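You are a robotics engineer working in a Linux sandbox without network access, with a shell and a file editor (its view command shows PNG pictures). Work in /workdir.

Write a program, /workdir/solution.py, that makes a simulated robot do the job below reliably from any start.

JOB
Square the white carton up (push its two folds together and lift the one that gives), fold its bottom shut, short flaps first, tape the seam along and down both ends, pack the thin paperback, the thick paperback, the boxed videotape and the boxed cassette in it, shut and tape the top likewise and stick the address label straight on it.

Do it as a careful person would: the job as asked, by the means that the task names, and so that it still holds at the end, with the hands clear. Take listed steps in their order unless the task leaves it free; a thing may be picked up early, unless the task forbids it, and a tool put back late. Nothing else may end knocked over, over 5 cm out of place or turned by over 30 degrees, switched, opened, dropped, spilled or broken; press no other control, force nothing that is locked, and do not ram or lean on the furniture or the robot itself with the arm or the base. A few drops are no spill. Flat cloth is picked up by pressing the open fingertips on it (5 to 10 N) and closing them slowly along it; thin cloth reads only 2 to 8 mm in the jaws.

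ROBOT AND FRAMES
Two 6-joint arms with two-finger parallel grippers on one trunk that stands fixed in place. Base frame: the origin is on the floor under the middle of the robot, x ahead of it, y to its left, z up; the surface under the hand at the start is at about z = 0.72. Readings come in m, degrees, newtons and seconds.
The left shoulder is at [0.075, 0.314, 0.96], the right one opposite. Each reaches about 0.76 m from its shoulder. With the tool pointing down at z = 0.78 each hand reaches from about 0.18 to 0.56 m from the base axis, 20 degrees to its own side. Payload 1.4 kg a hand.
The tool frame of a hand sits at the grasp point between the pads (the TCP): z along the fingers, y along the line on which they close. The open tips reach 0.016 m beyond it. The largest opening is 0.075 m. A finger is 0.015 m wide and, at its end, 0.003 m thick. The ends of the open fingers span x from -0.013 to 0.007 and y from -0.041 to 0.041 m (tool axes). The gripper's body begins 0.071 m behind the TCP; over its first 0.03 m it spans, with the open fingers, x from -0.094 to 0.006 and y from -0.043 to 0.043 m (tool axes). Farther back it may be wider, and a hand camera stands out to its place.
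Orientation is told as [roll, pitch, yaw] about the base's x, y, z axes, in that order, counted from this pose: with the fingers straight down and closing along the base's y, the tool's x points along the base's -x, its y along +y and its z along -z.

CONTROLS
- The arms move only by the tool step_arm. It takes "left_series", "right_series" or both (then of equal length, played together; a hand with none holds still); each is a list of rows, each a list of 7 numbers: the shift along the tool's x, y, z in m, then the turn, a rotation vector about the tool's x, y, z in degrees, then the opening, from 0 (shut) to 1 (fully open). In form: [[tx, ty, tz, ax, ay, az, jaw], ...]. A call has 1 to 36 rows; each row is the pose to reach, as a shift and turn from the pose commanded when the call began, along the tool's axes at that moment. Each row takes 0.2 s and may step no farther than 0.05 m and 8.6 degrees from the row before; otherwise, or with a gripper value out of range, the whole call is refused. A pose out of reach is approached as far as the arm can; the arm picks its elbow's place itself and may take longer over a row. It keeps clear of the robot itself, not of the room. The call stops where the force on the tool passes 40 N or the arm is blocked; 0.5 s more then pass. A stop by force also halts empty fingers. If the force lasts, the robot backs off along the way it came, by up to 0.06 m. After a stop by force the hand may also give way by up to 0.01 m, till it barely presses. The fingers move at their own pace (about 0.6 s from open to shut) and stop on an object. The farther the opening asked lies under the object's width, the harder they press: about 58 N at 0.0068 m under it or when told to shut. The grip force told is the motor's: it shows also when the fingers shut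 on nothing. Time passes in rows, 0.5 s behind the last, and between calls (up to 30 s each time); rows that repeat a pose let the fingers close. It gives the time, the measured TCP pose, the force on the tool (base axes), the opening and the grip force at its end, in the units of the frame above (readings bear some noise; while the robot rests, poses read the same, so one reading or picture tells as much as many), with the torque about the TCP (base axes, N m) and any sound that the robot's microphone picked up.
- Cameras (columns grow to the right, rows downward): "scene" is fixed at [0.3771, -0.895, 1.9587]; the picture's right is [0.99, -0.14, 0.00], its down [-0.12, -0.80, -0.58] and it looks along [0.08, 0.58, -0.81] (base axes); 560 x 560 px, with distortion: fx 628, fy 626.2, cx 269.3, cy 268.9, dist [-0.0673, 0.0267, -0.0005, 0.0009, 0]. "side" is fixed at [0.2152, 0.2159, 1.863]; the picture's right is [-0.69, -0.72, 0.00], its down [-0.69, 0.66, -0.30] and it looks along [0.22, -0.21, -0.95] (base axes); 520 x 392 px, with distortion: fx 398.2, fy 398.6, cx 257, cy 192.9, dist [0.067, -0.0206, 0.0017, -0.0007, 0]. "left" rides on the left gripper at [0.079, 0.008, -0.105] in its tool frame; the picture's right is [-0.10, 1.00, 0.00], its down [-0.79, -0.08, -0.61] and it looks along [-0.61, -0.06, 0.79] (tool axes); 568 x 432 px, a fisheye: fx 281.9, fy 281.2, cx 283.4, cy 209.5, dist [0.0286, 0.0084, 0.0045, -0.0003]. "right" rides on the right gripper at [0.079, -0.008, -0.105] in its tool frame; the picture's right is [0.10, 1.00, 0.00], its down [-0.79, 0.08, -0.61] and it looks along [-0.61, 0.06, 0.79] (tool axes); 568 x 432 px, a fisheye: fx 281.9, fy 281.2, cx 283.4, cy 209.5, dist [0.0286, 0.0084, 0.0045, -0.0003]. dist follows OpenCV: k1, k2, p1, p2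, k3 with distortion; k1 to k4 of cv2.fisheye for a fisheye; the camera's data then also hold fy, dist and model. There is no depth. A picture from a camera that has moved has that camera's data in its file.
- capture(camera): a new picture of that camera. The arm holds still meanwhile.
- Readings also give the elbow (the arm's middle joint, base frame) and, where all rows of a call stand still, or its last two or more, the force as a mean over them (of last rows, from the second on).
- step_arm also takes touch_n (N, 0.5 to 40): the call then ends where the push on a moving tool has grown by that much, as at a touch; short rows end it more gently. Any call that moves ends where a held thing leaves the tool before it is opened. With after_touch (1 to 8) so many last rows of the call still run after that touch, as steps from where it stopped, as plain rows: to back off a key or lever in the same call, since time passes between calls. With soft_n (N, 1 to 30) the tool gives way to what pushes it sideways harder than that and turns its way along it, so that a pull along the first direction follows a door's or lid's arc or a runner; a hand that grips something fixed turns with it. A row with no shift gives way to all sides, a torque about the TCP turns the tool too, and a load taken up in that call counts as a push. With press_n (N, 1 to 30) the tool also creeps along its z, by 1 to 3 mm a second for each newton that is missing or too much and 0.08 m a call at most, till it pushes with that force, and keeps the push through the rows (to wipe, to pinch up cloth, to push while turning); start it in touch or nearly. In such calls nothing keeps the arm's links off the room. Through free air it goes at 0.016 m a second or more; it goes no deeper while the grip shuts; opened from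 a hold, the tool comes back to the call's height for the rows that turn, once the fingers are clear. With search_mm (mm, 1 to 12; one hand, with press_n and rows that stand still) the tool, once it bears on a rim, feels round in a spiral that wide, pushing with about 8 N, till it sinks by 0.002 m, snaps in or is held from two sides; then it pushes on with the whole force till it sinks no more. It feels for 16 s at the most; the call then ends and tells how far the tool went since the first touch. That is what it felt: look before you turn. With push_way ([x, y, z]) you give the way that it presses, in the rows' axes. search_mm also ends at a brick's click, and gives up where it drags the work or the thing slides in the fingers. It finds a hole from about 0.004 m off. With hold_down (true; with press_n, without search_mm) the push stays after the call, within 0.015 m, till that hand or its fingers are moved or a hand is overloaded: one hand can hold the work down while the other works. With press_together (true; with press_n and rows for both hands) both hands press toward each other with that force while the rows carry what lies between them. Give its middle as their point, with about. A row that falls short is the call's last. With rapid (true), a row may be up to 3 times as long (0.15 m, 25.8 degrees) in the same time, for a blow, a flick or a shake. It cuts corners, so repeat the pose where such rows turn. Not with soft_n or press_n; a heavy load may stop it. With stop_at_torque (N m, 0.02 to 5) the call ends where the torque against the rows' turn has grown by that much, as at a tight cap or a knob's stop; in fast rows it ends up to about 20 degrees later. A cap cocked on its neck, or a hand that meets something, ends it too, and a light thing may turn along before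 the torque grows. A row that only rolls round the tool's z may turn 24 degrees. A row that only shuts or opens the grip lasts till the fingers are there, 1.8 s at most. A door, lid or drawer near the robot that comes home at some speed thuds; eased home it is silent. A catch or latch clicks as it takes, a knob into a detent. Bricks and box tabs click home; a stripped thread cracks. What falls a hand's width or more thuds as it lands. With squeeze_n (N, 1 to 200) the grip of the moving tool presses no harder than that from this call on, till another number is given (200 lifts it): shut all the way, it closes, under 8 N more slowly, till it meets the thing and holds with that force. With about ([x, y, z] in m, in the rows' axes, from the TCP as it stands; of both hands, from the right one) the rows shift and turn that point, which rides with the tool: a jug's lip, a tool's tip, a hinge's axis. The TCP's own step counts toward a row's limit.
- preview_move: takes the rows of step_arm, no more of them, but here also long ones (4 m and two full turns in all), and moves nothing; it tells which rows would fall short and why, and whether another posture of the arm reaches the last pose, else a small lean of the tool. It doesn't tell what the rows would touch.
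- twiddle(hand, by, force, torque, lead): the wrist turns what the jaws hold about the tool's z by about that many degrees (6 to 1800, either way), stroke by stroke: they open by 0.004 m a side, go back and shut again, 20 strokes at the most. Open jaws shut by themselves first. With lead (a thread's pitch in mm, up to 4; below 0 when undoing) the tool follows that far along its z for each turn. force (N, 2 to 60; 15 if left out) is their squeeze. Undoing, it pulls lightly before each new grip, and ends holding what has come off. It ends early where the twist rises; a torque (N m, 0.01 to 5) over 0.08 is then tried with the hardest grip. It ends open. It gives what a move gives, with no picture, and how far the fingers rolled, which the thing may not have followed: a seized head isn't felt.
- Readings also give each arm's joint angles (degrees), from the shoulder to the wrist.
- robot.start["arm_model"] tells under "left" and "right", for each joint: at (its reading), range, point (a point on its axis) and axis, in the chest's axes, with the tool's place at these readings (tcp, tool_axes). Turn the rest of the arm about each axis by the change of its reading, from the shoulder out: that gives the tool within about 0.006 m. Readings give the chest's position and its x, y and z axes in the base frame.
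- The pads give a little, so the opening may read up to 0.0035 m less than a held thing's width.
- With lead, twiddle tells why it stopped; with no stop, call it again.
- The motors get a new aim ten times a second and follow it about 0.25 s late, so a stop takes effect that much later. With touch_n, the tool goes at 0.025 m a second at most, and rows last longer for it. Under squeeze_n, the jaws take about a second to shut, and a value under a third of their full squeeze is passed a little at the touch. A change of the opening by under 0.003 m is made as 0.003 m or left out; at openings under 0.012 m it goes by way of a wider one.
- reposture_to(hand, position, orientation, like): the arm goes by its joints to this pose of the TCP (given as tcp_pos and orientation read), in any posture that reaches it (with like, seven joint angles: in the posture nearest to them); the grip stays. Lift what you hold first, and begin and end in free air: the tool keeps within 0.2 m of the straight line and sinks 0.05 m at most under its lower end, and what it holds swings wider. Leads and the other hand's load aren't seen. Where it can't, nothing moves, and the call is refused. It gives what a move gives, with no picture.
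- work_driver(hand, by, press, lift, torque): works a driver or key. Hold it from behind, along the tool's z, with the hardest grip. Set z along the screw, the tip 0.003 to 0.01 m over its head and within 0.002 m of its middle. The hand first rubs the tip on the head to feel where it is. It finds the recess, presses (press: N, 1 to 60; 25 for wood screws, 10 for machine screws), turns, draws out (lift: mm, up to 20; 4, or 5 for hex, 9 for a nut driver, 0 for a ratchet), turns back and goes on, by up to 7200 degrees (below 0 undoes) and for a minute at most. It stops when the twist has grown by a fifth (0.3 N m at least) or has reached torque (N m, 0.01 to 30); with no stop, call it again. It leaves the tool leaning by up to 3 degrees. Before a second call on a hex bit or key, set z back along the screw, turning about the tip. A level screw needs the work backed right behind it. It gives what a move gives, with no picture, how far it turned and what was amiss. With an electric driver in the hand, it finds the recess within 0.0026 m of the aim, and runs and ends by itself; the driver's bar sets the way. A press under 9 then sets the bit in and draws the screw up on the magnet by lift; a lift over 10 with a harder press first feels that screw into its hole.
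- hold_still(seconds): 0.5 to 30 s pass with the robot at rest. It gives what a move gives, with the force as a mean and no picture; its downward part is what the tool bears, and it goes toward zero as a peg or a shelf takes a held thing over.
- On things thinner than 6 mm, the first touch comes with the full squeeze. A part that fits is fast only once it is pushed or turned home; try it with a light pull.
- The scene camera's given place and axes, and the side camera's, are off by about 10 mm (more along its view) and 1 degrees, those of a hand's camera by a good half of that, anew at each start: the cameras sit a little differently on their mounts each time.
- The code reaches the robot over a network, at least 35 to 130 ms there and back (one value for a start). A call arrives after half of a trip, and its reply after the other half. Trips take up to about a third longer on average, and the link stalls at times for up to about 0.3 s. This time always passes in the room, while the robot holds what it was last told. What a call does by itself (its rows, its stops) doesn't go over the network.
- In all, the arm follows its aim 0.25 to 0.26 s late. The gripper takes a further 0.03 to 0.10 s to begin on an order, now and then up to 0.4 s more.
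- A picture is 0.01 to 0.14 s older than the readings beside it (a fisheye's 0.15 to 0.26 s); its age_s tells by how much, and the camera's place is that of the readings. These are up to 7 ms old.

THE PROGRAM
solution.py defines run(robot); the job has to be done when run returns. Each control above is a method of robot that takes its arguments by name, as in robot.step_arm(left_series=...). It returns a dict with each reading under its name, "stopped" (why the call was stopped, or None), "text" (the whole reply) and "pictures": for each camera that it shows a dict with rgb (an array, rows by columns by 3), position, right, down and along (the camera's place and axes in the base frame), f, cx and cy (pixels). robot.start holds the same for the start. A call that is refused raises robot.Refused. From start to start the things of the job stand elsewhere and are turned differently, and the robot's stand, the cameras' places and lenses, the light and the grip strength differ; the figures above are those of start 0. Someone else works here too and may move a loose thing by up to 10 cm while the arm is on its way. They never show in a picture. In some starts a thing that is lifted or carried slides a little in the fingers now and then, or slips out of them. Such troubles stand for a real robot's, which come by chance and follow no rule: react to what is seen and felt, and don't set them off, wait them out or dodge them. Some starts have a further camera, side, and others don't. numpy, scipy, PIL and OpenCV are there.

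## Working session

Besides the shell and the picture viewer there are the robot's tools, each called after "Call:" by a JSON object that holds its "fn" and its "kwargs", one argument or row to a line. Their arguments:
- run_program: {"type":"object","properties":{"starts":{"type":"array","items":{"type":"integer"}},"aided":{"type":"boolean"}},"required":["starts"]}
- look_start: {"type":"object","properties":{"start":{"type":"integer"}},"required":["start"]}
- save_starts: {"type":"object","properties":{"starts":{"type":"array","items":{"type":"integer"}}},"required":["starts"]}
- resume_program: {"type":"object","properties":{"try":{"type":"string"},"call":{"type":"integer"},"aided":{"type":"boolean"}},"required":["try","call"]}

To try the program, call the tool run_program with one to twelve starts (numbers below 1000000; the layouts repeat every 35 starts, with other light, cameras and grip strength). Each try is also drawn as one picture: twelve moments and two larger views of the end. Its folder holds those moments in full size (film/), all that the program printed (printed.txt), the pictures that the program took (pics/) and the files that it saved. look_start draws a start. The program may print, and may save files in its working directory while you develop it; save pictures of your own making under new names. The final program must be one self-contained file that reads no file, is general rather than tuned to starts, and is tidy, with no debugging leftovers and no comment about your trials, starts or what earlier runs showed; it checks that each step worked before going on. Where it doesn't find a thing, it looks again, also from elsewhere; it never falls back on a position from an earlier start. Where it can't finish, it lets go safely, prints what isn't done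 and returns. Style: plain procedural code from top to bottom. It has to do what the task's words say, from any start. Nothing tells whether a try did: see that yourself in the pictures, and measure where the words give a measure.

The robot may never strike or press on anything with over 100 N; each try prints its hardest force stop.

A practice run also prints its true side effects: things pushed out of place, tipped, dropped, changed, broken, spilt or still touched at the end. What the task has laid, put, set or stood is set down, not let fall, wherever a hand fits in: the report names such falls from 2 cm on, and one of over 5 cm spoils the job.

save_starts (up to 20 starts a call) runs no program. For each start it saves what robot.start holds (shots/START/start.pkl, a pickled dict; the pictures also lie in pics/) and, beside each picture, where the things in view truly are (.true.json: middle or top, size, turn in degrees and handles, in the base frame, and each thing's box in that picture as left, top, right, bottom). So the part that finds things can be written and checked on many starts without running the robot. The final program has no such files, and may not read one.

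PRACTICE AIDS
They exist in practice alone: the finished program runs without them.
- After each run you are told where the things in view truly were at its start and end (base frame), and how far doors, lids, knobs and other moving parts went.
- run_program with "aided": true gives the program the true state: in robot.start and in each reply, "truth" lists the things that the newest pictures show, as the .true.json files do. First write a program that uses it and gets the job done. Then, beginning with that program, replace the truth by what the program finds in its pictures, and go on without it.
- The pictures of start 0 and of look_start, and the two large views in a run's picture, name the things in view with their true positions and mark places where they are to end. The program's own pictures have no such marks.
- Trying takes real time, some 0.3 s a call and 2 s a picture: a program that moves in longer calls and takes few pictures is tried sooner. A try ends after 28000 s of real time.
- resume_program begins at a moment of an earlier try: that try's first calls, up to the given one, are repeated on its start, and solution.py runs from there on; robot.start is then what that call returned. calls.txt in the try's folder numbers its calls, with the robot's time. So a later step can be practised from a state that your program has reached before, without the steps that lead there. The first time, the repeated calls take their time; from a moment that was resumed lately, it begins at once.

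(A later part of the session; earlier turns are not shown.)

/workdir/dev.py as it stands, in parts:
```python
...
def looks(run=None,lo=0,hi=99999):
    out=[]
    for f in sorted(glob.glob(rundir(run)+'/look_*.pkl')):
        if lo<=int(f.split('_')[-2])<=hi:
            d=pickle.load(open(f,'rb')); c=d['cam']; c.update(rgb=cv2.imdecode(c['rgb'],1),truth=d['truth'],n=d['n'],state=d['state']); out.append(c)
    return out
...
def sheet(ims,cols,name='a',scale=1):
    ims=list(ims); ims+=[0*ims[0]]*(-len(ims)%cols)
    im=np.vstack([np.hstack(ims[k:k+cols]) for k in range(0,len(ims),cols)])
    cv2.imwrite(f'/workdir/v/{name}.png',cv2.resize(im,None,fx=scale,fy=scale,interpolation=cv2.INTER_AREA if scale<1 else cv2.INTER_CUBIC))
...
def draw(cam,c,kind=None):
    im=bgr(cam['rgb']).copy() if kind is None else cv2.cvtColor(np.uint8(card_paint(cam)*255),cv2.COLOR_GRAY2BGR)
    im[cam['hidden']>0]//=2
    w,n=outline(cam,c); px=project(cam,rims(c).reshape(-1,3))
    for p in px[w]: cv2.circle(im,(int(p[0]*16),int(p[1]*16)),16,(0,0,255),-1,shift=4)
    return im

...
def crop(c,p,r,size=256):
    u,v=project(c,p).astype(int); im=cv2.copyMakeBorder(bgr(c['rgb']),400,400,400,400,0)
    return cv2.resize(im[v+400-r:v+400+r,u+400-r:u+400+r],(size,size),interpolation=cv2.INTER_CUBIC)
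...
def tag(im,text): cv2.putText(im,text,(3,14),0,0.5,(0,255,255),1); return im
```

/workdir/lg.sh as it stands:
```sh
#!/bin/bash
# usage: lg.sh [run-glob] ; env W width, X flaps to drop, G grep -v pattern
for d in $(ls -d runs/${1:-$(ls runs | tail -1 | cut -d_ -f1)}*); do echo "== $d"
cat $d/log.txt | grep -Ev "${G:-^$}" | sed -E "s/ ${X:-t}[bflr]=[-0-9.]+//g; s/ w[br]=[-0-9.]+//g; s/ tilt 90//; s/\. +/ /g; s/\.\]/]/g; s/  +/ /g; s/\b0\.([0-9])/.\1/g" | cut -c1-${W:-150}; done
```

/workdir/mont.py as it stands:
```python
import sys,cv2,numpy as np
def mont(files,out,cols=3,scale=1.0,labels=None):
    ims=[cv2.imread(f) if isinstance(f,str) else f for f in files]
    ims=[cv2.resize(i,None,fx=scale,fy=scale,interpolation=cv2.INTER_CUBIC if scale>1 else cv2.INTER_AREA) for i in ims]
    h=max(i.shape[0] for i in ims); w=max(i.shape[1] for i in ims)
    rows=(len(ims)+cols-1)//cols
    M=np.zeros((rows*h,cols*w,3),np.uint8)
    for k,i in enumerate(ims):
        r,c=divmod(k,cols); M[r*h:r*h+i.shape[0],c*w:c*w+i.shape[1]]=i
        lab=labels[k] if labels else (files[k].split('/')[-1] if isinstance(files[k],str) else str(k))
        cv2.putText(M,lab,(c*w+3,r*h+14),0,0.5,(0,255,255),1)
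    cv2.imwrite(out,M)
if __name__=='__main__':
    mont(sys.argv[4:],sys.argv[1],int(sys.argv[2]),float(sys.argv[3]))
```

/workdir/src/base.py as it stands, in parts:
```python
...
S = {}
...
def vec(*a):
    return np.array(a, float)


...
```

```bash
cd /workdir && W=260 ./lg.sh 102_start34 | grep -v "see gun" | tail -45 | cut -c1-230; cat src/fold.py
```

```text
 in hand .8858
 [over] t=734.7 n=504 at [452 -31 784] az 132.7 sh 90 fl [1 2 2 1] seen .95 | err [-2 0 -2] -.0 | b90 l90 r90
 I over n=504: boxed [-18 43 262] y-45 t77
 held [-19 40 260] 13
#### mark over call 504 t 734.7
 L 505 want [-22 40 263] err [ 3 -0 -4] [-.1 -.9 -.5] F [-5 -2 -1] w .0164
 L 506 want [-31 40 204] err [-2 -1 5] [.5 .5 .4] F [ 4 1 -1] w .0164
 L 507 want [-38 40 161] err [4 2 0] [ .5 -.1 .5] F [ 1 -1 1] w .0164
 L 508 want [-43 40 129] err [-5 0 2] [-.1 1 .1] F [10 0 -2] w .0164
 L 509 want [-43 40 96] err [0 1 2] [0 .3 .2] F [1 1 1] w .0164
 L 510 want [-43 40 81] err [0 0 3] [-.1 -.4 -.1] F [-0 1 2] w .0164
 L 511 want [-43 51 48] err [-3 2 5] [ .2 .4 -.5] F [2 1 7] w .0162
 L 512 want [-43 51 48] err [-3 4 2] [ .8 .8 -.4] F [-5 1 8] w .0162
 I off n=516: thin [-10 -50 57] y-14 t90 thick [-11 -25 58] y-14 t90 boxed [-10 4 56] y-16 t90 boxed [-49 65 37] y-2 t90
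#### mark pack the boxed cassette call 516 t 752.3
 bring 0 1.0
 flap 0 .0027
#### mark crease the near top flap call 531 t 773.1
 bring 0 1.0
 [creased 0] t=776.6 n=537 at [452 -28 784] az 131.9 sh 90 fl [26 2 -1 2] seen .92 | err [-0 -0 -2] .2 | b-1 f1 l24 l90 r-2
 flap 2 .0029
 [creased 2] t=791.9 n=548 at [452 -25 783] az 132.5 sh 90 fl [26 2 25 3] seen .91 | err [ 0 0 -2] -.2 | b-1 f1 l24 l90 r23
 [bear] t=799.2 n=552 at [452 -25 784] az 132.5 sh 90 fl [100 11 24 3] seen .95 | err [ 1 -0 -2] -.2 | b-1 f1 l94 l90 r23
 l tip [59 -3 1] err [-36 -7 61] rerr [-4 15 -1] F [-0 1 12] w .0
 [pressed] t=806.2 n=555 at [452 -25 784] az 132.3 sh 90 fl [100 2 110 3] seen .88 | err [ 1 -1 -2] -.4 | b-1 f1 l94 l90 r94
 r tip [-41 7 -11] err [ 3 -14 22] rerr [-4 0 1] F [ 8 9 29] w .0445
 [slid] t=809.1 n=558 at [452 -26 784] az 132.4 sh 91 fl [100 13 110 3] seen .92 | err [ 2 -0 -1] -.3 | b-1 f1 l94 l90 r93
 r tip [-8 11 -6] err [-5 -6 -0] rerr [-1 2 1] F [-2 -6 2] w .0749
 [plugged] t=814.3 n=563 at [452 -26 785] az 132.0 sh 91 fl [100 22 110 2] seen .90 | err [ 1 -0 -1] -.7 | b-1 f1 l94 l90 r93
 r tip [-1 18 -7] err [-5 -6 5] rerr [-1 1 1] F [-1 -2 8] w .0749
 flap 3 .0025
 lean 67
 [78] t=829.3 n=572 at [452 -26 785] az 132.0 sh 91 fl [100 22 110 2] seen .90 | err [-0 -1 -4] -1.7 | b-1 f70 l88 l90 r88
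 l tip [ 82 -20 26] err [-8 5 15] rerr [ 5 7 -0] F [-0 -1 2] w .0029
#### mark fold the short top flaps call 574 t 848.3
 bring 0 .0217
 [creased] t=854.6 n=580 at [452 -24 784] az 131.6 sh 91 fl [88 26 88 38] seen .83 | err [-2 1 -2] -1.1 | b-1 f38 l86 l90 r86
 flap 1 .0
 flap 1 .0
 flap 1 .0
 TROUBLE a flap is not gripped
 find gun [ .267 -.44 ] 37.8 .23
 room at gun .0222
 G taken n 621 handle [ 266 -440 757] 37.0 0 w .0218 grip [19 0 -4] true [20 -1 -4] rot [ 0 -.1 0 ] err [2 0 2] q [-21 26 133 22 90 -59]
 G carried .025 n 623 handle [ 362 -391 786] 5.0 1 w .0218 grip [19 0 -4] true [21 -1 -5] rot [-0 .2 1.4] err [ 5 -3 3] q [-13 36 106 37 90 -20]


# ---------------------------------------------------------------- folding an end shut

def rim_at(d=0.0, m=0.0, z=0.0):
    """A point told from the middle of the carton's upper rim, along and across the seam."""
    c = S["carton"]
    return c["at"] + c["R"] @ vec(d, m, HIGH / 2 + z)


def on_flap(k, angle, up_by, off=0.0, clear=0.0):
    hinge, along, up, out = flap(S["carton"], k, angle)
    return hinge + up_by * up + (off if k in (0, 3) else -off) * along + (CARD + clear) * out


def pinch(k, angle, lean, off, up_by, jaw):
    """The way point at which the fingers straddle a flap, leaning in its plane toward the robot."""
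    _, along, up, out = flap(S["carton"], k, angle)
    along = along if k in (0, 3) else -along
    return on_flap(k, angle, up_by, off, -CARD / 2), axes(-cosd(lean) * up - sind(lean) * along, x=cosd(lean) * along - sind(lean) * up), jaw


def tilted(yaw, along, across):
    """Tool axes that lean along and across the seam."""
    R = S["carton"]["R"]
    return axes(-R @ vec(math.tan(math.radians(along)), math.tan(math.radians(across)), 1), x=R @ rot(EZ, yaw) @ EX)


def short_pinch(k, angle, up_by=0.068, jaw=0.0):
    return pinch(k, angle, 32, -0.002, up_by, jaw)


def take_flap(h, k, ways, squeeze):
    """Pinches a flap; ways gives the way points before it and round it for the flap's angle."""
    for _ in range(3):
        before, there = ways(S["carton"]["flaps"][0, k])
        go(**{h: [before, there]}, step=0.02, rest=1)
        settle(times=k % 2, **{h: there})
        go(**{h: (None, None, 0)}, rest=2, squeeze_n=squeeze)
        log("   flap", k, S[h]["width"])
        if 0.001 < S[h]["width"] < 0.012:
            return S["carton"]["flaps"][0, k]
        go(**{h: [there] * 3 + [before]})
        watch(*HANDS)
    raise Trouble("a flap is not gripped")


def crease_short(k):
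    """The right hand bends a short flap in till it stays aslant, and keeps hold of it."""
    def ways(angle):
        return short_pinch(k, angle, 0.125, 0.6), short_pinch(k, angle, jaw=0.6)
    approach(right=ways(S["carton"]["flaps"][0, k])[0])
    angle = take_flap("right", k, ways, 40)
    go(right=[short_pinch(k, a) for a in (10, 20, 30, 40) if a > angle] + [short_pinch(k, 50)], rest=10)
    go(right=[short_pinch(k, a) for a in (37, 24)], rest=1)
    S["carton"]["flaps"][0, k] = 24


def crease_near_flap():
    bring(WORK)
    crease_short(0)
    go(right=[short_pinch(0, 24, jaw=0.3), short_pinch(0, 24, jaw=0.6), short_pinch(0, 24, 0.125, 0.6)])


def fold_short_flaps(depth):
    """Ends with the right hand's open fingertips holding both short flaps down by this depth."""
    crease_short(2)
    watch("left"); check("creased 2")

    def push(angle, force, clear=0.0):
        way = finger(on_flap(0, angle, np.interp(angle, (30, 60, 100), (0.06, 0.056, 0.048)), 0, clear),
                     tilted(0, np.interp(angle, (30, 95), (42, 55)), 0), 0)
        return leaning("left", way, -force * flap(S["carton"], 0, angle)[3])

    def bear(force):
        return leaning("left", finger(on_flap(0, 106, 0.044), tilted(0, 74, 0), 0), -force * EZ, rim_at(0.105))
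    travel("left", push(20, 0, 0.025))
    go(left=[push(*step) for step in ((25, 0), (40, 2), (55, 3.5), (70, 4.5), (85, 5.5), (100, 6))] + [bear(6), moved(bear(13), -0.004 * EZ)], step=0.012)
    watch(flaps=(100, 0, 24, 0)); check("bear", ["left"])

    def press(angle, lean, force, off=0.0, jaw=0.6):
        R, out = short_pinch(2, lean)[1], flap(S["carton"], 2, angle)[3]
        return leaning("right", finger(on_flap(2, angle, 0.056, off, 0.0023), R, jaw, np.sign(R[:, 1] @ flap(S["carton"], 2, lean)[3])), -force * out)
    go(right=[press(26, 24, 0, 0, jaw) for jaw in (0.2, 0.4, 0.6)] + [press(*step) for step in (
        (40, 24, 2), (55, 20, 3.5), (70, 14, 5, 0.005), (85, 7, 5, 0.01), (100, 0, 5, 0.012), (120, 0, 5, 0.012))], step=0.012, rest=15)
    watch(flaps=(100, 0, 110, 0)); check("pressed", ["right"])
    go(right=[plug(-0.006, 0.6, -0.035), plug(-0.006, 0.8, -0.018), plug(-0.006, 1, -0.003)], step=0.008)
    watch(); check("slid", ["right"])
    settle(right=plug(-0.006))
    go(right=moved(S["right"]["aim"] + (1,), (0.006 - depth) * EZ))
    go(left=[moved(bear(0), 0.02 * EZ), finger(rim_at(0.1, 0, 0.04), tilted(0, 55, 0), 0), finger(rim_at(0.16, 0, 0.05), tilted(0, 55, 0), 0)])
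    watch(); check("plugged", ["right"])


def plug(z, jaw=1.0, d=0.0, m=0.018):
    return finger(rim_at(d, m, z), tilted(90, 0, 22), jaw)


def crease_long(k, plugged=False):
    """Bends a long flap over the short ones till it stays aslant; a right hand that holds these down draws out meanwhile."""
    lean = next((lean for lean in (76, 73, 70) if solve("left", *pinch(k, 78, lean, 0.104, 0.058, 0)[:2])[1] > 0), 67)

    def way(angle, jaw=0.0, off=0.104):
        return pinch(k, angle, lean, off, 0.058, jaw)
    if not plugged:
        approach(left=way(S["carton"]["flaps"][0, k], 0.5, 0.17))
    angle = take_flap("left", k, lambda a: (way(a, 0.5, 0.17), way(a, 0.5)), 200)
    go(left=[way(a) for a in (10, 20, 30, 40) if a > angle] + [way(54)])
    if plugged:
        go(right=[plug(0), plug(0.03, 0.5, 0, 0.024), plug(0.1, 0, 0, 0.048)])
        aside("right")
    go(left=[way(a) for a in (62, 70, 78)])
    log("   lean", lean); snap(); check("78", ["left"])
    note(S["robot"].hold_still(seconds=15))
    go(left=[way(a) for a in (66, 55, 44)] + [way(44, 0.4)] * 2 + [way(44, 0.4, 0.175)])
    S["carton"]["flaps"][0, [0, 2, k]] = 88, 88, 40
    put_carton(S["carton"])


def fold_three_flaps(depth):
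    bring(WORK, 0.03, 7); check("creased 0")
    fold_short_flaps(depth)
    crease_long(3, True)


def crease_long_flaps():
    """Creases the long flaps till both lean in so far that one open hand spans the gap."""
    for least in (34, 34, 33, 31, 29):
        bring(TAPING, 0.04, 8, room_to_tape); check("creased")
        k = min((1, 3), key=lambda k: S["carton"]["flaps"][0, k])
        if S["carton"]["flaps"][0, k] > least:
            return
        crease_long(k)
    raise Trouble("a long flap doesn't stay bent")


def hold_shut():
    crease_long_flaps()
    approach(left=on_both(44, 0 * EZ, 0.055, 0.15))
    go(left=on_both(44, 0 * EZ, 0.055))
    reach_to("left", on_both(44, 0 * EZ, 0.02), 1)
    go(left=[on_both(angle, -force * EZ) for angle, force in ((44, 0), (55, 4), (66, 9), (78, 14), (90, 18))], step=0.012)
    watch("right", flaps=(90, 88, 90, 88)); check("held", ["left"])
    _, across, height = (finger_now("left") - rim_at()) @ S["carton"]["R"]
    if abs(across) > 0.006 or height > 0.012:
        go(left=[on_both(44, 0 * EZ), on_both(44, 0 * EZ, 0.055)])
        S["carton"]["flaps"][0, 1::2] = 40
        raise Again("the long flaps are not both held down")


def on_both(angle, force, above=0.0, d=0.05):
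    """The left hand with a fingertip on each long flap."""
    jaw = min(1.0, (0.0768 - 0.053 * sind(angle)) / 0.04)
    return leaning("left", finger(rim_at(d, 0, 0.053 * cosd(angle) + 0.003 + above), tilted(0, 60, 0), jaw), force)
```

```bash
cd /workdir && cat src/stand.py src/turn.py; cat dev.py | head -80
```

```text
# ---------------------------------------------------------------- keeping track of the carton

WORK, TAPING, FACING = (0.44, -0.03, 130), (0.435, -0.04, 135), (0.41, -0.02, 86)


def apart(a, b, near, turn):
    """Whether two states of the carton differ by more than a distance or a turn."""
    return np.linalg.norm(a["at"] - b["at"]) > near or abs(wrapped(heading(a["R"][:, 0]) - heading(b["R"][:, 0]))) > turn


def best_fit(cams, guesses, **freedom):
    """The guess that fits the pictures best, near by or else farther off."""
    fits = [fit_carton(cams, guesses[0], **freedom)]
    if fits[0]["seen"] < 0.65:
        fits += [search_carton(cams, guess) for guess in guesses]
    return max(fits, key=lambda fit: fit["seen"])


def watch(*hands, flaps=None):
    """Looks at the carton without moving, and tells whether it is where it was."""
    old = S["carton"]
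    if flaps is not None:
        old["flaps"][0] = flaps
    new = best_fit(pictures(*hands), [old])
    if new["seen"] > 0.5:
        put_carton(new)
    return new["seen"] > 0.4 and not apart(old, new, 0.014, 6)


def locate(*others):
    """Takes both hands aside and finds the carton, as it was last told or as one of the other guesses."""
    guesses = [S["carton"], *others]
    aside(*HANDS)
    cams = pictures(*HANDS)
    for sideways in (0, 25, -25, None):
        c = best_fit(cams, guesses, shift=0.03, turn=10, shear=6)
        if c["seen"] > 0.45:
            S["cams"] = cams
            return put_carton(c)
        if sideways is None:
            raise Trouble("the carton is not found")
        log("   locate again", c["seen"])
        cams = []
        for h in HANDS:
            cams.append(view(h, guesses[0]["at"], sideways, 0.34))
            aside(h)
        cams += pictures()


def approach(**ways):
    """Takes hands to way points by the carton, and makes sure that it is still there."""
    for h, way in ways.items():
        travel(h, way)
    old = S["carton"]
    if not watch(*[h for h in HANDS if h not in ways]):
        raise Again("the carton was moved")
    put_carton(old)


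# ---------------------------------------------------------------- standing the carton up

def upright(x, y, azimuth, like):
    """A carton like the given one, standing on the end that is not worked on."""
    below = FLAP if like["flaps"][1].max() < 45 else CARD
    return carton(vec(x, y, TABLE + below + HIGH / 2), rot(EZ, azimuth), like["shear"], like["flaps"])


def carton_balls(c):
    return np.c_[rims(c).reshape(-1, 3)[::3], np.zeros(256)]


def work_spot(c, wish=WORK):
    """The carton standing where both hands can work on it."""
    things = obstacles("table", "carton")

    def merit(x):
        return min(gap(carton_balls(upright(*x, c)), things), 0.025) - np.abs(x - wish) @ (0.3, 0.2, 0.002)
    return upright(*search(merit, [wish], (0.01, 0.015, 2), 40)[0], c)


def stand_up():
    """Takes the lying carton by its upper long flap, carries it hanging, sets its far edge down and tips it over that edge."""
    locate()
    c = S["carton"]
    goal = work_spot(c)
    turn = wrapped(heading(-goal["R"][:, 0]) - heading(c["R"][:, 0]))
    foot = vec(0, -WIDE / 2 - CARD, TABLE - goal["at"][2])
    first, last = c["at"] + c["R"] @ foot, goal["at"] + goal["R"] @ (foot * vec(1, -1, 1))

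    def posed(tilt, bend=0.0):
        s = min(1.0, tilt / 55)
        R = rot(EZ, turn * s * s) @ rot(c["R"][:, 0], -tilt) @ c["R"]
        edge = first + (last - first) * s * (2 - s) + np.interp(tilt, (0, 25, 55, 62), (0, 0.015, 0.012, 0.001)) * EZ
        return carton(edge - R @ foot, R, c["shear"], c["flaps"] + np.array([[0, -bend * (1 - s), 0, 0], [0] * 4]))

    def grip(x, tilt):
        now = posed(tilt, x[2])
        hinge, along, up, out = flap(now, 1, now["flaps"][0, 1])
        return hinge + 0.045 * up + x[0] * along + out * CARD / 2, axes(-cosd(x[1]) * up - sind(x[1]) * along, y=out), 0.0

    def before(x, back):
        p, R, _ = grip(x, 0)
        return p - 0.018 * R[:, 1] - back * R[:, 2], R, 1.0

    def merit(x):
        ways = [before(x, 0.07)] + [grip(x, tilt) for tilt in (0, 30, 55, 90)]
        return min(ease("left", ways, "carton"), 0.025) - np.abs(x - (0.03, 40, 28)) @ (0.1, 2e-4, 4e-4)
    x, room = search(merit, [(0.03, 40, 28)], (0.015, 8, 4), 40)
    log("   stand", x, room, goal["at"], heading(goal["R"][:, 0]), min(gap(carton_balls(posed(t)), obstacles("table", "carton")) for t in range(0, 91, 6)))
    approach(left=before(x, 0.08))
    go(left=before(x, 0), right=(S["right"]["aim"][0] + vec(0, -0.17, 0.04),), step=0.015, rest=1)
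    p, R, _ = grip(x, 0)
    go(left=[(p - share * 0.018 * R[:, 1], R, jaw) for share, jaw in ((0.6, 0.6), (0.3, 0.3), (0, 0.1), (0, 0))], rest=2, squeeze_n=200)
    log("   width", S["left"]["width"])
    go(left=[grip(x, tilt) for tilt in (10, 20, 30, 40, 48, 55, 62, 70, 80, 90)], step=0.02, turn=5, rest=2)
    p, R, _ = grip(x, 90)
    go(left=[(p, R, 0.2), (p, R, 0.4), (p, R, 0.4), (p - 0.08 * R[:, 2],)], step=0.02)
    put_carton(goal)
    locate(c)
    check("stood")
    if S["carton"]["R"][2, 2] < 0.9:
        raise Again("the carton is not stood up")


# ---------------------------------------------------------------- turning the carton between both hands

def end_grip(h, x, c, clear=0.0, force=0.0):
    """A hand's shut fingertips at the middle of an end wall; x tells how it is toed in, pitched and rolled."""
    side = (1, -1)[h == "right"]
    d, m, u = c["R"].T
    R = axes(-side * sind(x[0]) * d - cosd(x[0]) * (cosd(x[1]) * u + sind(x[1]) * m), x=d) @ rot(EZ, x[2] - 90)
    return leaning(h, finger(c["at"] + side * (LONG / 2 + CARD + 0.002 + clear) * d - 0.008 * u, R, 0), -side * force * d)


def tipped(c, goal, tip, s, lift=0.0):
    """The standing carton, part of its way to (x, y, azimuth), where it is tipped toward the robot by an angle."""
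    R = rot(EZ, (goal[2] - heading(c["R"][:, 0])) * min(1, 1.6 * s)) @ rot(c["R"][:, 0], tip * s) @ c["R"]
    at = c["at"] + (goal - c["at"]) * s * (2 - s)
    at[2] = TABLE + lift - R[2] @ vec(0, -WIDE / 2 - CARD, TABLE - c["at"][2])
    return carton(at, R, c["shear"], c["flaps"])


def best_carry(c, goal, tip, pitch, lift):
    """A place near the goal for the carton, and the two hands' grips on the way there."""
    wish, things = vec(*goal, 36, pitch, 0, 36, pitch, 0), obstacles("table", "carton")

    def merit(x):
        path = [tipped(c, x[:3], tip, s, lift) for s in (0.3, 0.6, 1)]
        least = min(0.02, min(gap(carton_balls(now), things) for now in path), x[0] - 0.1 - S["edge"], (min(x[3], x[6]) - 22) / 250)
        for h, grip in zip(HANDS, (x[3:6], x[6:])):
            ways = [end_grip(h, grip, now) for now in path] + [end_grip(h, grip, now, 0.02) for now in (c, path[-1])]
            least = min(least, ease(h, ways, "carton"))
        return least - np.abs(x - wish) @ (0.06, 0.06, 2e-4, 1e-4, 5e-5, 3e-4, 1e-4, 5e-5, 3e-4)
    x, room = search(merit, [wish], (0.012, 0.015, 4, 4, 6, 4, 4, 6, 4), 120)
    log("   carry", np.round(x, 3), room)
    return x[:3], dict(left=x[3:6], right=x[6:])


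def carry(goal, tip, pitch, lift):
    """Takes the standing carton between both hands, turns it, tips it by an angle and sets it down."""
    c = S["carton"]
    goal, grips = best_carry(c, goal, tip, pitch, lift)
    end = tipped(c, goal, tip, 1)

    def both(*steps):
        return {h: [end_grip(h, grips[h], *step) for step in steps] for h in HANDS}
    approach(**{h: ways[0] for h, ways in both((c, 0.025)).items()})
    go(**both((c, 0.004), (c,), (c, 0, 7)), step=0.007, rest=1)
    check("squeezed", HANDS)
    go(**both(*[(tipped(c, goal, tip, s, lift), 0, 7) for s in np.linspace(0, 1, 9)], (tipped(c, goal, tip, 1, -0.003), 0, 7)), step=0.015, turn=5)
    go(**both((end,), (end, 0.02)), step=0.012)
    put_carton(carton(end["at"], end["R"] * vec(-1, 1, -1), 90, c["flaps"][::-1]) if tip else end)
    locate(*[c][:tip])
    check("carried")


def bring(wish, near=0.025, turn=4, room=lambda: 1.0):
    """Finds the standing carton, and carries it to a place unless it is near there and leaves the arms room."""
    locate()
    for k in range(3):
        goal = work_spot(S["carton"], wish)
        log("   bring", k, room())
        if not apart(S["carton"], goal, near + 0.01 * k, turn + 3 * k) and room() > 0.012 - 0.004 * k:
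            return
        carry((*goal["at"][:2], heading(goal["R"][:, 0])), 0, 40, 0.003)


def lay_down():
    bring(WORK, 0.04, 10)
    carry((0.45, 0, 90), 90, 76, 0.014)
    if S["carton"]["R"][2, 2] > 0.5:
        raise Again("the carton is not turned over")
import pickle,glob,sys,json,time
for _n in open('/workdir/src/ORDER').read().split(): exec(compile(open(f'/workdir/src/{_n}.py').read(),f'/workdir/src/{_n}.py','exec'))
np.set_printoptions(precision=4, suppress=True, linewidth=200)
sys.path.insert(0,'/workdir')
from mont import mont
def start(s): return pickle.load(open(f'/workdir/shots/{s}/start.pkl','rb'))
def rundir(run=None):
    if not run: return sorted(glob.glob('/workdir/runs/*'))[-1]
    return (glob.glob('/workdir/runs/'+run) or glob.glob('/workdir/runs/'+run+'_*'))[0]
def looks(run=None,lo=0,hi=99999):
    out=[]
    for f in sorted(glob.glob(rundir(run)+'/look_*.pkl')):
        if lo<=int(f.split('_')[-2])<=hi:
            d=pickle.load(open(f,'rb')); c=d['cam']; c.update(rgb=cv2.imdecode(c['rgb'],1),truth=d['truth'],n=d['n'],state=d['state']); out.append(c)
    return out
def states(run=None):
    out={}
    with open(rundir(run)+'/states.pkl','rb') as f:
        while True:
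            try: n,t=pickle.load(f); out.setdefault(n,t)
            except EOFError: return out
def bgr(i): return np.ascontiguousarray(i[...,::-1])
def true_things(s):
    out={}
    for f in sorted(glob.glob(f'/workdir/shots/{s}/pics/*.true.json')):
        for t in json.load(open(f))['things']: out[t['name']]=t
    return out
def sheet(ims,cols,name='a',scale=1):
    ims=list(ims); ims+=[0*ims[0]]*(-len(ims)%cols)
    im=np.vstack([np.hstack(ims[k:k+cols]) for k in range(0,len(ims),cols)])
    cv2.imwrite(f'/workdir/v/{name}.png',cv2.resize(im,None,fx=scale,fy=scale,interpolation=cv2.INTER_AREA if scale<1 else cv2.INTER_CUBIC))
load_arms(start(9))
for _h in HANDS: S[_h].update(load=[],weight=None)
def surveys(*runs):
    DS=pickle.load(open('/workdir/old/survey060.pkl','rb')) if not runs else {}
    for d in sorted(sum([glob.glob(f'/workdir/runs/{r}_*/survey.pkl') for r in runs or ['*']],[])):
        run=d.split('/')[-2]; s=int(run.split('start')[1])
        if s in DS: continue
        C=looks(run)[:18]
        for c,(a,R) in zip(C,pickle.load(open(d,'rb'))): c['at'],c['R']=a,R
        DS[s]=C
    for C in DS.values():
        for c in C: c.setdefault('name',c.get('hand'))
    return DS
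LAYOUTS=pickle.load(open('/workdir/old/layouts.pkl','rb'))
def draw(cam,c,kind=None):
    im=bgr(cam['rgb']).copy() if kind is None else cv2.cvtColor(np.uint8(card_paint(cam)*255),cv2.COLOR_GRAY2BGR)
    im[cam['hidden']>0]//=2
    w,n=outline(cam,c); px=project(cam,rims(c).reshape(-1,3))
    for p in px[w]: cv2.circle(im,(int(p[0]*16),int(p[1]*16)),16,(0,0,255),-1,shift=4)
    return im

def setup(s):
    """room from the truth of a layout"""
    S.clear(); load_arms(start(s)); T=LAYOUTS[s]
    S["room"]={"table": [box((0.6, 0, TABLE - 0.05), (0.75, 2, 0.1))], "trunk": [box((-0.035, 0, 0.665), (0.41, 0.92, 0.41))]}
    flat=lambda p: vec(p[0],p[1],TABLE)
    l=T['address label']; lab=(flat(l['centre']),(l['yaw']+180)%180-90); put('label',lab)
    put('board',(beside(lab,0.065,0.068),lab[1])); put('gun',(beside(S['board'],-0.094,0.053),lab[1]+2))
    a,b=vec(*T['thin paperback']['centre']),vec(*T['boxed cassette']['centre']); rack=(flat((a+b)/2),math.degrees(math.atan2(*(b-a)[1::-1]))-90); put('rack',rack)
    for n,i in ITEMS.items(): put(n,(beside(rack,0,i['slot']),rack[1]))
    if 'white carton' in T:
        c=T['white carton']; put_carton(lying(vec(*c['centre'])+rot(EZ,c['yaw'])@vec(0.075,0,0),c['yaw'],2))
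    else:
        w=T.get('white carton left wall') or T['white carton back wall']; ax=w['axis']; yaw=math.degrees(math.atan2(ax[1],ax[0]))+90
        put_carton(lying(vec(*w['centre'])+rot(EZ,yaw)@vec(0.11 if 'left' in w['name'] else -0.075,0,0),yaw,2))
    S['edge']=0.29
    for h in HANDS: S[h]['mount']=(vec(0.079,0,-0.105),np.eye(3)); S[h].update(load=[],weight=None)
def plan_view(extra=(),size=380):
    im=np.full((size*3//5,size,3),255,np.uint8); k=size/1.3
    pt=lambda p:(int((0.65-p[1])*k),int((0.9-p[0])*k))
    for col,boxes in [((150,150,150),obstacles('table','carton')),((0,160,0),S['room'].get('carton',[]))]+list(extra):
        for c,h,R in boxes:
            P=c+(np.array(list(np.ndindex(2,2,2)))*2-1)*h@R.T
            cv2.polylines(im,[cv2.convexHull(np.array([pt(p) for p in P]))],True,col,1)
    return im
def crop(c,p,r,size=256):
    u,v=project(c,p).astype(int); im=cv2.copyMakeBorder(bgr(c['rgb']),400,400,400,400,0)
    return cv2.resize(im[v+400-r:v+400+r,u+400-r:u+400+r],(size,size),interpolation=cv2.INTER_CUBIC)
def marks(run):
```

```bash
cd /workdir && cat src/carton.py && sed -n 80,120p dev.py && ls runs/102_start34 | tail -30
```

```text
# ---------------------------------------------------------------- the carton

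LONG, WIDE, HIGH, FLAP, CARD = 0.22, 0.15, 0.126, 0.075, 0.0035


def carton(at, R, shear=90.0, flaps=None):
    """A carton's state. R's columns run along the seam, across it and out of the end that is worked on.
    Walls and flaps 0 and 2 are the short ones; flaps[0] are at that end; a flap is shut at 90 degrees."""
    return dict(at=np.array(at, float), R=R, shear=shear, flaps=np.zeros((2, 4)) if flaps is None else np.array(flaps, float))


def lying(centre, yaw, shear):
    d = rot(EZ, yaw) @ EX
    return carton(vec(*centre[:2], TABLE + CARD + WIDE / 2 * sind(shear)), np.column_stack([d, EZ, np.cross(d, EZ)]), shear)


def wall(c, k):
    """The middle of a wall's inner face, and the directions along it and out of it."""
    d, m, u = c["R"].T
    slant = cosd(c["shear"]) * d + sind(c["shear"]) * m
    middle, along = ((LONG / 2 * d, slant), (WIDE / 2 * slant, -d), (-LONG / 2 * d, -slant), (-WIDE / 2 * slant, d))[k]
    return c["at"] + middle, along, np.cross(along, u)


def flap(c, k, angle, end=0):
    """The middle of a flap's hinge, and the directions along the hinge, up the flap and out of its outer face."""
    middle, along, out = wall(c, k)
    u = c["R"][:, 2] * (1, -1)[end]
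    hinge = middle + u * (HIGH / 2 - (CARD, 0)[k % 2])
    return hinge, along, cosd(angle) * u - sind(angle) * out, cosd(angle) * out + sind(angle) * u


def panels(c):
    """The four walls and the eight flaps as boxes."""
    boxes = []
    for k in range(4):
        middle, along, out = wall(c, k)
        boxes.append(box(middle + out * CARD / 2, ((WIDE, LONG)[k % 2], HIGH, CARD), np.column_stack([along, c["R"][:, 2], out])))
    for end, k in np.ndindex(2, 4):
        hinge, along, up, out = flap(c, k, c["flaps"][end, k], end)
        boxes.append(box(hinge + up * FLAP / 2 + out * CARD / 2, ((WIDE - 0.006, LONG)[k % 2], FLAP, CARD), np.column_stack([along, up, out])))
    return boxes


def rims(c):
    """Points round both faces of all panels."""
    t = np.linspace(-1, 1, 9)[:-1] + 0.125
    ring = np.r_[np.c_[t, -np.ones(8)], np.c_[np.ones(8), t], np.c_[-t, np.ones(8)], np.c_[-np.ones(8), -t]]
    ring = np.array([np.c_[ring, np.full(32, side)] for side in (-1, 1)])
    return np.concatenate([centre + (ring * half) @ R.T for centre, half, R in panels(c)])


def card_paint(cam):
    """How much the pixels of a picture look like white card, lit or in shade."""
    if "card" not in cam:
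        colour = np.log(cam["rgb"].astype(np.float32) + 8) - S[cam["name"]].get("cast", 0)
        r, g, b = np.float32(colour).transpose(2, 0, 1)
        tint = np.maximum(np.maximum(g, b) - r, r - b)
        cam["card"] = np.clip((0.42 - tint) / 0.34, 0, 1) * np.clip((np.minimum(r, b) - 3.9) / 1.2, 0, 1)
    return cam["card"]


def outline(cam, c):
    """Which rim points lie on the carton's outline in a picture, and the outline's outward normals there."""
    px = project(cam, rims(c)).reshape(-1, 4, 8, 2)
    along = np.gradient(px, axis=2)
    corners = px[:, :, :1] - along[:, :, :1] / 2
    mask = np.zeros(np.array(cam["hidden"].shape) * 2, np.uint8)
    for face in np.concatenate([corners, px], 2).reshape(len(px), -1, 2):
        cv2.fillPoly(mask, [np.int32(face * 32 + 8)], 1, shift=4)
    mask = cv2.morphologyEx(mask, cv2.MORPH_CLOSE, np.ones((9, 9), np.uint8))
    px, along = px.reshape(-1, 2), along.reshape(-1, 2)
    normal = along[:, ::-1] * vec(1, -1) / (np.linalg.norm(along, axis=1, keepdims=True) + 1e-9)
    probes = px[:, None] + normal[:, None] * vec(-5, -0.9, 0.9, 5)[:, None]
    inside = cv2.remap(mask, *np.float32(probes * 2 + 0.5).transpose(2, 0, 1), cv2.INTER_NEAREST) > 0
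    side = 1 * (inside[:, 1] & ~inside[:, 2:].any(1)) - 1 * (inside[:, 2] & ~inside[:, :2].any(1))
    which = np.flatnonzero((side != 0) & sample(cam, cam["hidden"], probes)[1].all(1))
    return which, normal[which] * side[which, None]


def varied(c, x):
    return carton(c["at"] + x[:3], turned(x[3:6]) @ c["R"], c["shear"] + x[6], c["flaps"] + x[7:].reshape(2, 4))


def fit_carton(cams, c, shift=0.02, turn=6.0, shear=3.0, flaps=(6.0, 2.0), tilt=0.3, rise=0.001, reaches=(24, 16, 10, 6, 4, 3)):
    """Moves a guess of the carton till its outline lies on the edges in the pictures; "seen" is the part that does."""
    prior = np.r_[shift, shift, rise, tilt, tilt, turn, shear, (np.zeros((4, 2)) + flaps).T.ravel()]
    x, seen = np.zeros(15), 0.0
    for reach in reaches:
        now, found, offsets = varied(c, x), [], np.arange(-reach - 2, reach + 3)
        points = rims(now).reshape(-1, 3)
        for cam in cams:
            which, normal = outline(cam, now)
            if len(which):
                px = project(cam, points[which])
                values, clear = sample(cam, card_paint(cam), px[:, None] + normal[:, None] * offsets[:, None])
                drop = (values[:, :-2] - values[:, 2:]) * (clear[:, :-2] & clear[:, 2:])
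                best = 1 + (drop * np.exp(-0.7 * (offsets[1:-1] / reach) ** 2))[:, 1:-1].argmax(1)
                before, peak, after = (drop[np.arange(len(px)), best + i] for i in (-1, 0, 1))
                offset = offsets[best + 1] + np.clip((after - before) / (4 * peak - 2 * before - 2 * after + 1e-6), -1, 1)
                found.append((cam, which, normal, (px * normal).sum(1) + offset, peak > 0.12))
        if not found:
            break

        def errors(x):
            points = rims(varied(c, x)).reshape(-1, 3)
            return np.concatenate([np.where(edge, (project(cam, points[which]) * normal).sum(1) - there, 99)
                                   for cam, which, normal, there, edge in found])
        x = robust_step(errors, x, prior, 0.4 * reach)
        seen = float(np.mean(np.abs(errors(x)) < 1.5))
    return dict(varied(c, x), seen=seen)


def search_carton(cams, c):
    """The best fit of the carton from the places, up to a hand's length away, at which its rims lie most on white card."""
    points, steps = 0.94 * (rims(c)[:, ::5].reshape(-1, 3) - c["at"]), np.arange(-14, 15) / 100
    shifts = (steps[:, None, None] * EX + steps[:, None] * EY).reshape(-1, 3)
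    guesses = []
    for turn in range(-45, 46, 6):
        table = c["at"] + shifts[:, None] + points @ rot(EZ, turn).T
        samples = [sample(cam, np.minimum(card_paint(cam), 0.5), project(cam, table)) for cam in cams]
        white = sum(np.where(seen, values, 0.4).mean(1) for values, seen in samples)
        guesses.append((white.max(), dict(c, at=c["at"] + shifts[white.argmax()], R=rot(EZ, turn) @ c["R"])))
    fits = [fit_carton(cams, guess) for _, guess in sorted(guesses, key=lambda g: -g[0])[:3]]
    return max(fits, key=lambda fit: fit["seen"])
def marks(run):
    import re
    return [(m[1],int(m[2])) for m in re.finditer(r'#### mark (.*) call (\d+)',open(rundir(run)+'/log.txt').read())]
def runs(prefix): return sorted((d.split('/')[-1] for d in glob.glob(f'/workdir/runs/{prefix}_*')),key=lambda r:int(r.split('start')[1]))
def tag(im,text): cv2.putText(im,text,(3,14),0,0.5,(0,255,255),1); return im
look_0563_side.pkl
look_0571_scene.pkl
look_0572_side.pkl
look_0577_scene.pkl
look_0578_side.pkl
look_0579_left.pkl
look_0580_right.pkl
look_0582_scene.pkl
look_0583_side.pkl
look_0584_right.pkl
look_0589_scene.pkl
look_0590_side.pkl
look_0591_left.pkl
look_0592_right.pkl
look_0597_scene.pkl
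look_0598_side.pkl
look_0599_left.pkl
look_0600_right.pkl
look_0605_scene.pkl
look_0606_side.pkl
look_0607_left.pkl
look_0608_right.pkl
look_0614_scene.pkl
look_0615_side.pkl
look_0616_right.pkl
look_0623_right.pkl
pics
printed.txt
solution.py
states.pkl
```

```bash
cd /workdir && rm -f v/a.png && cat > /tmp/t.py <<'E'
exec(open('dev.py').read())
L=looks('102_start34',576,608)
ims=[]
for c in L:
    if c['n'] in (577,578,579,580,589,590,591,592):
        print(c['n'],c['name'],c['state'].keys() if c['n']==577 else '')
        cart=c['state']['carton']
        S.setdefault(c['name'],{})
        im=draw(c,cart)
        cc=dict(c,rgb=im[...,::-1])
        ims.append(tag(crop(cc,cart['at']+vec(0,0,.06),110 if c['name'] in('scene','side') else 200,380),f"{c['n']} {c['name']}"))
sheet(ims,4)
E
python3 /tmp/t.py
```

```text
577 scene dict_keys(['room', 'fixed', 'scene', 'side', 'left', 'right', 'done', 'carton', 'edge', 'board', 'gun', 'label', 'rack', 'racked', 'thin paperback', 'thick paperback', 'boxed videotape', 'boxed cassette', 'frame', 'parking', 'grip', "gun's place", 'trim', 'hold', "rack's place", 'spines', 'held spine', 'slot'])
578 side 
579 left 
580 right 
589 scene 
590 side 
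591 left 
592 right 
```

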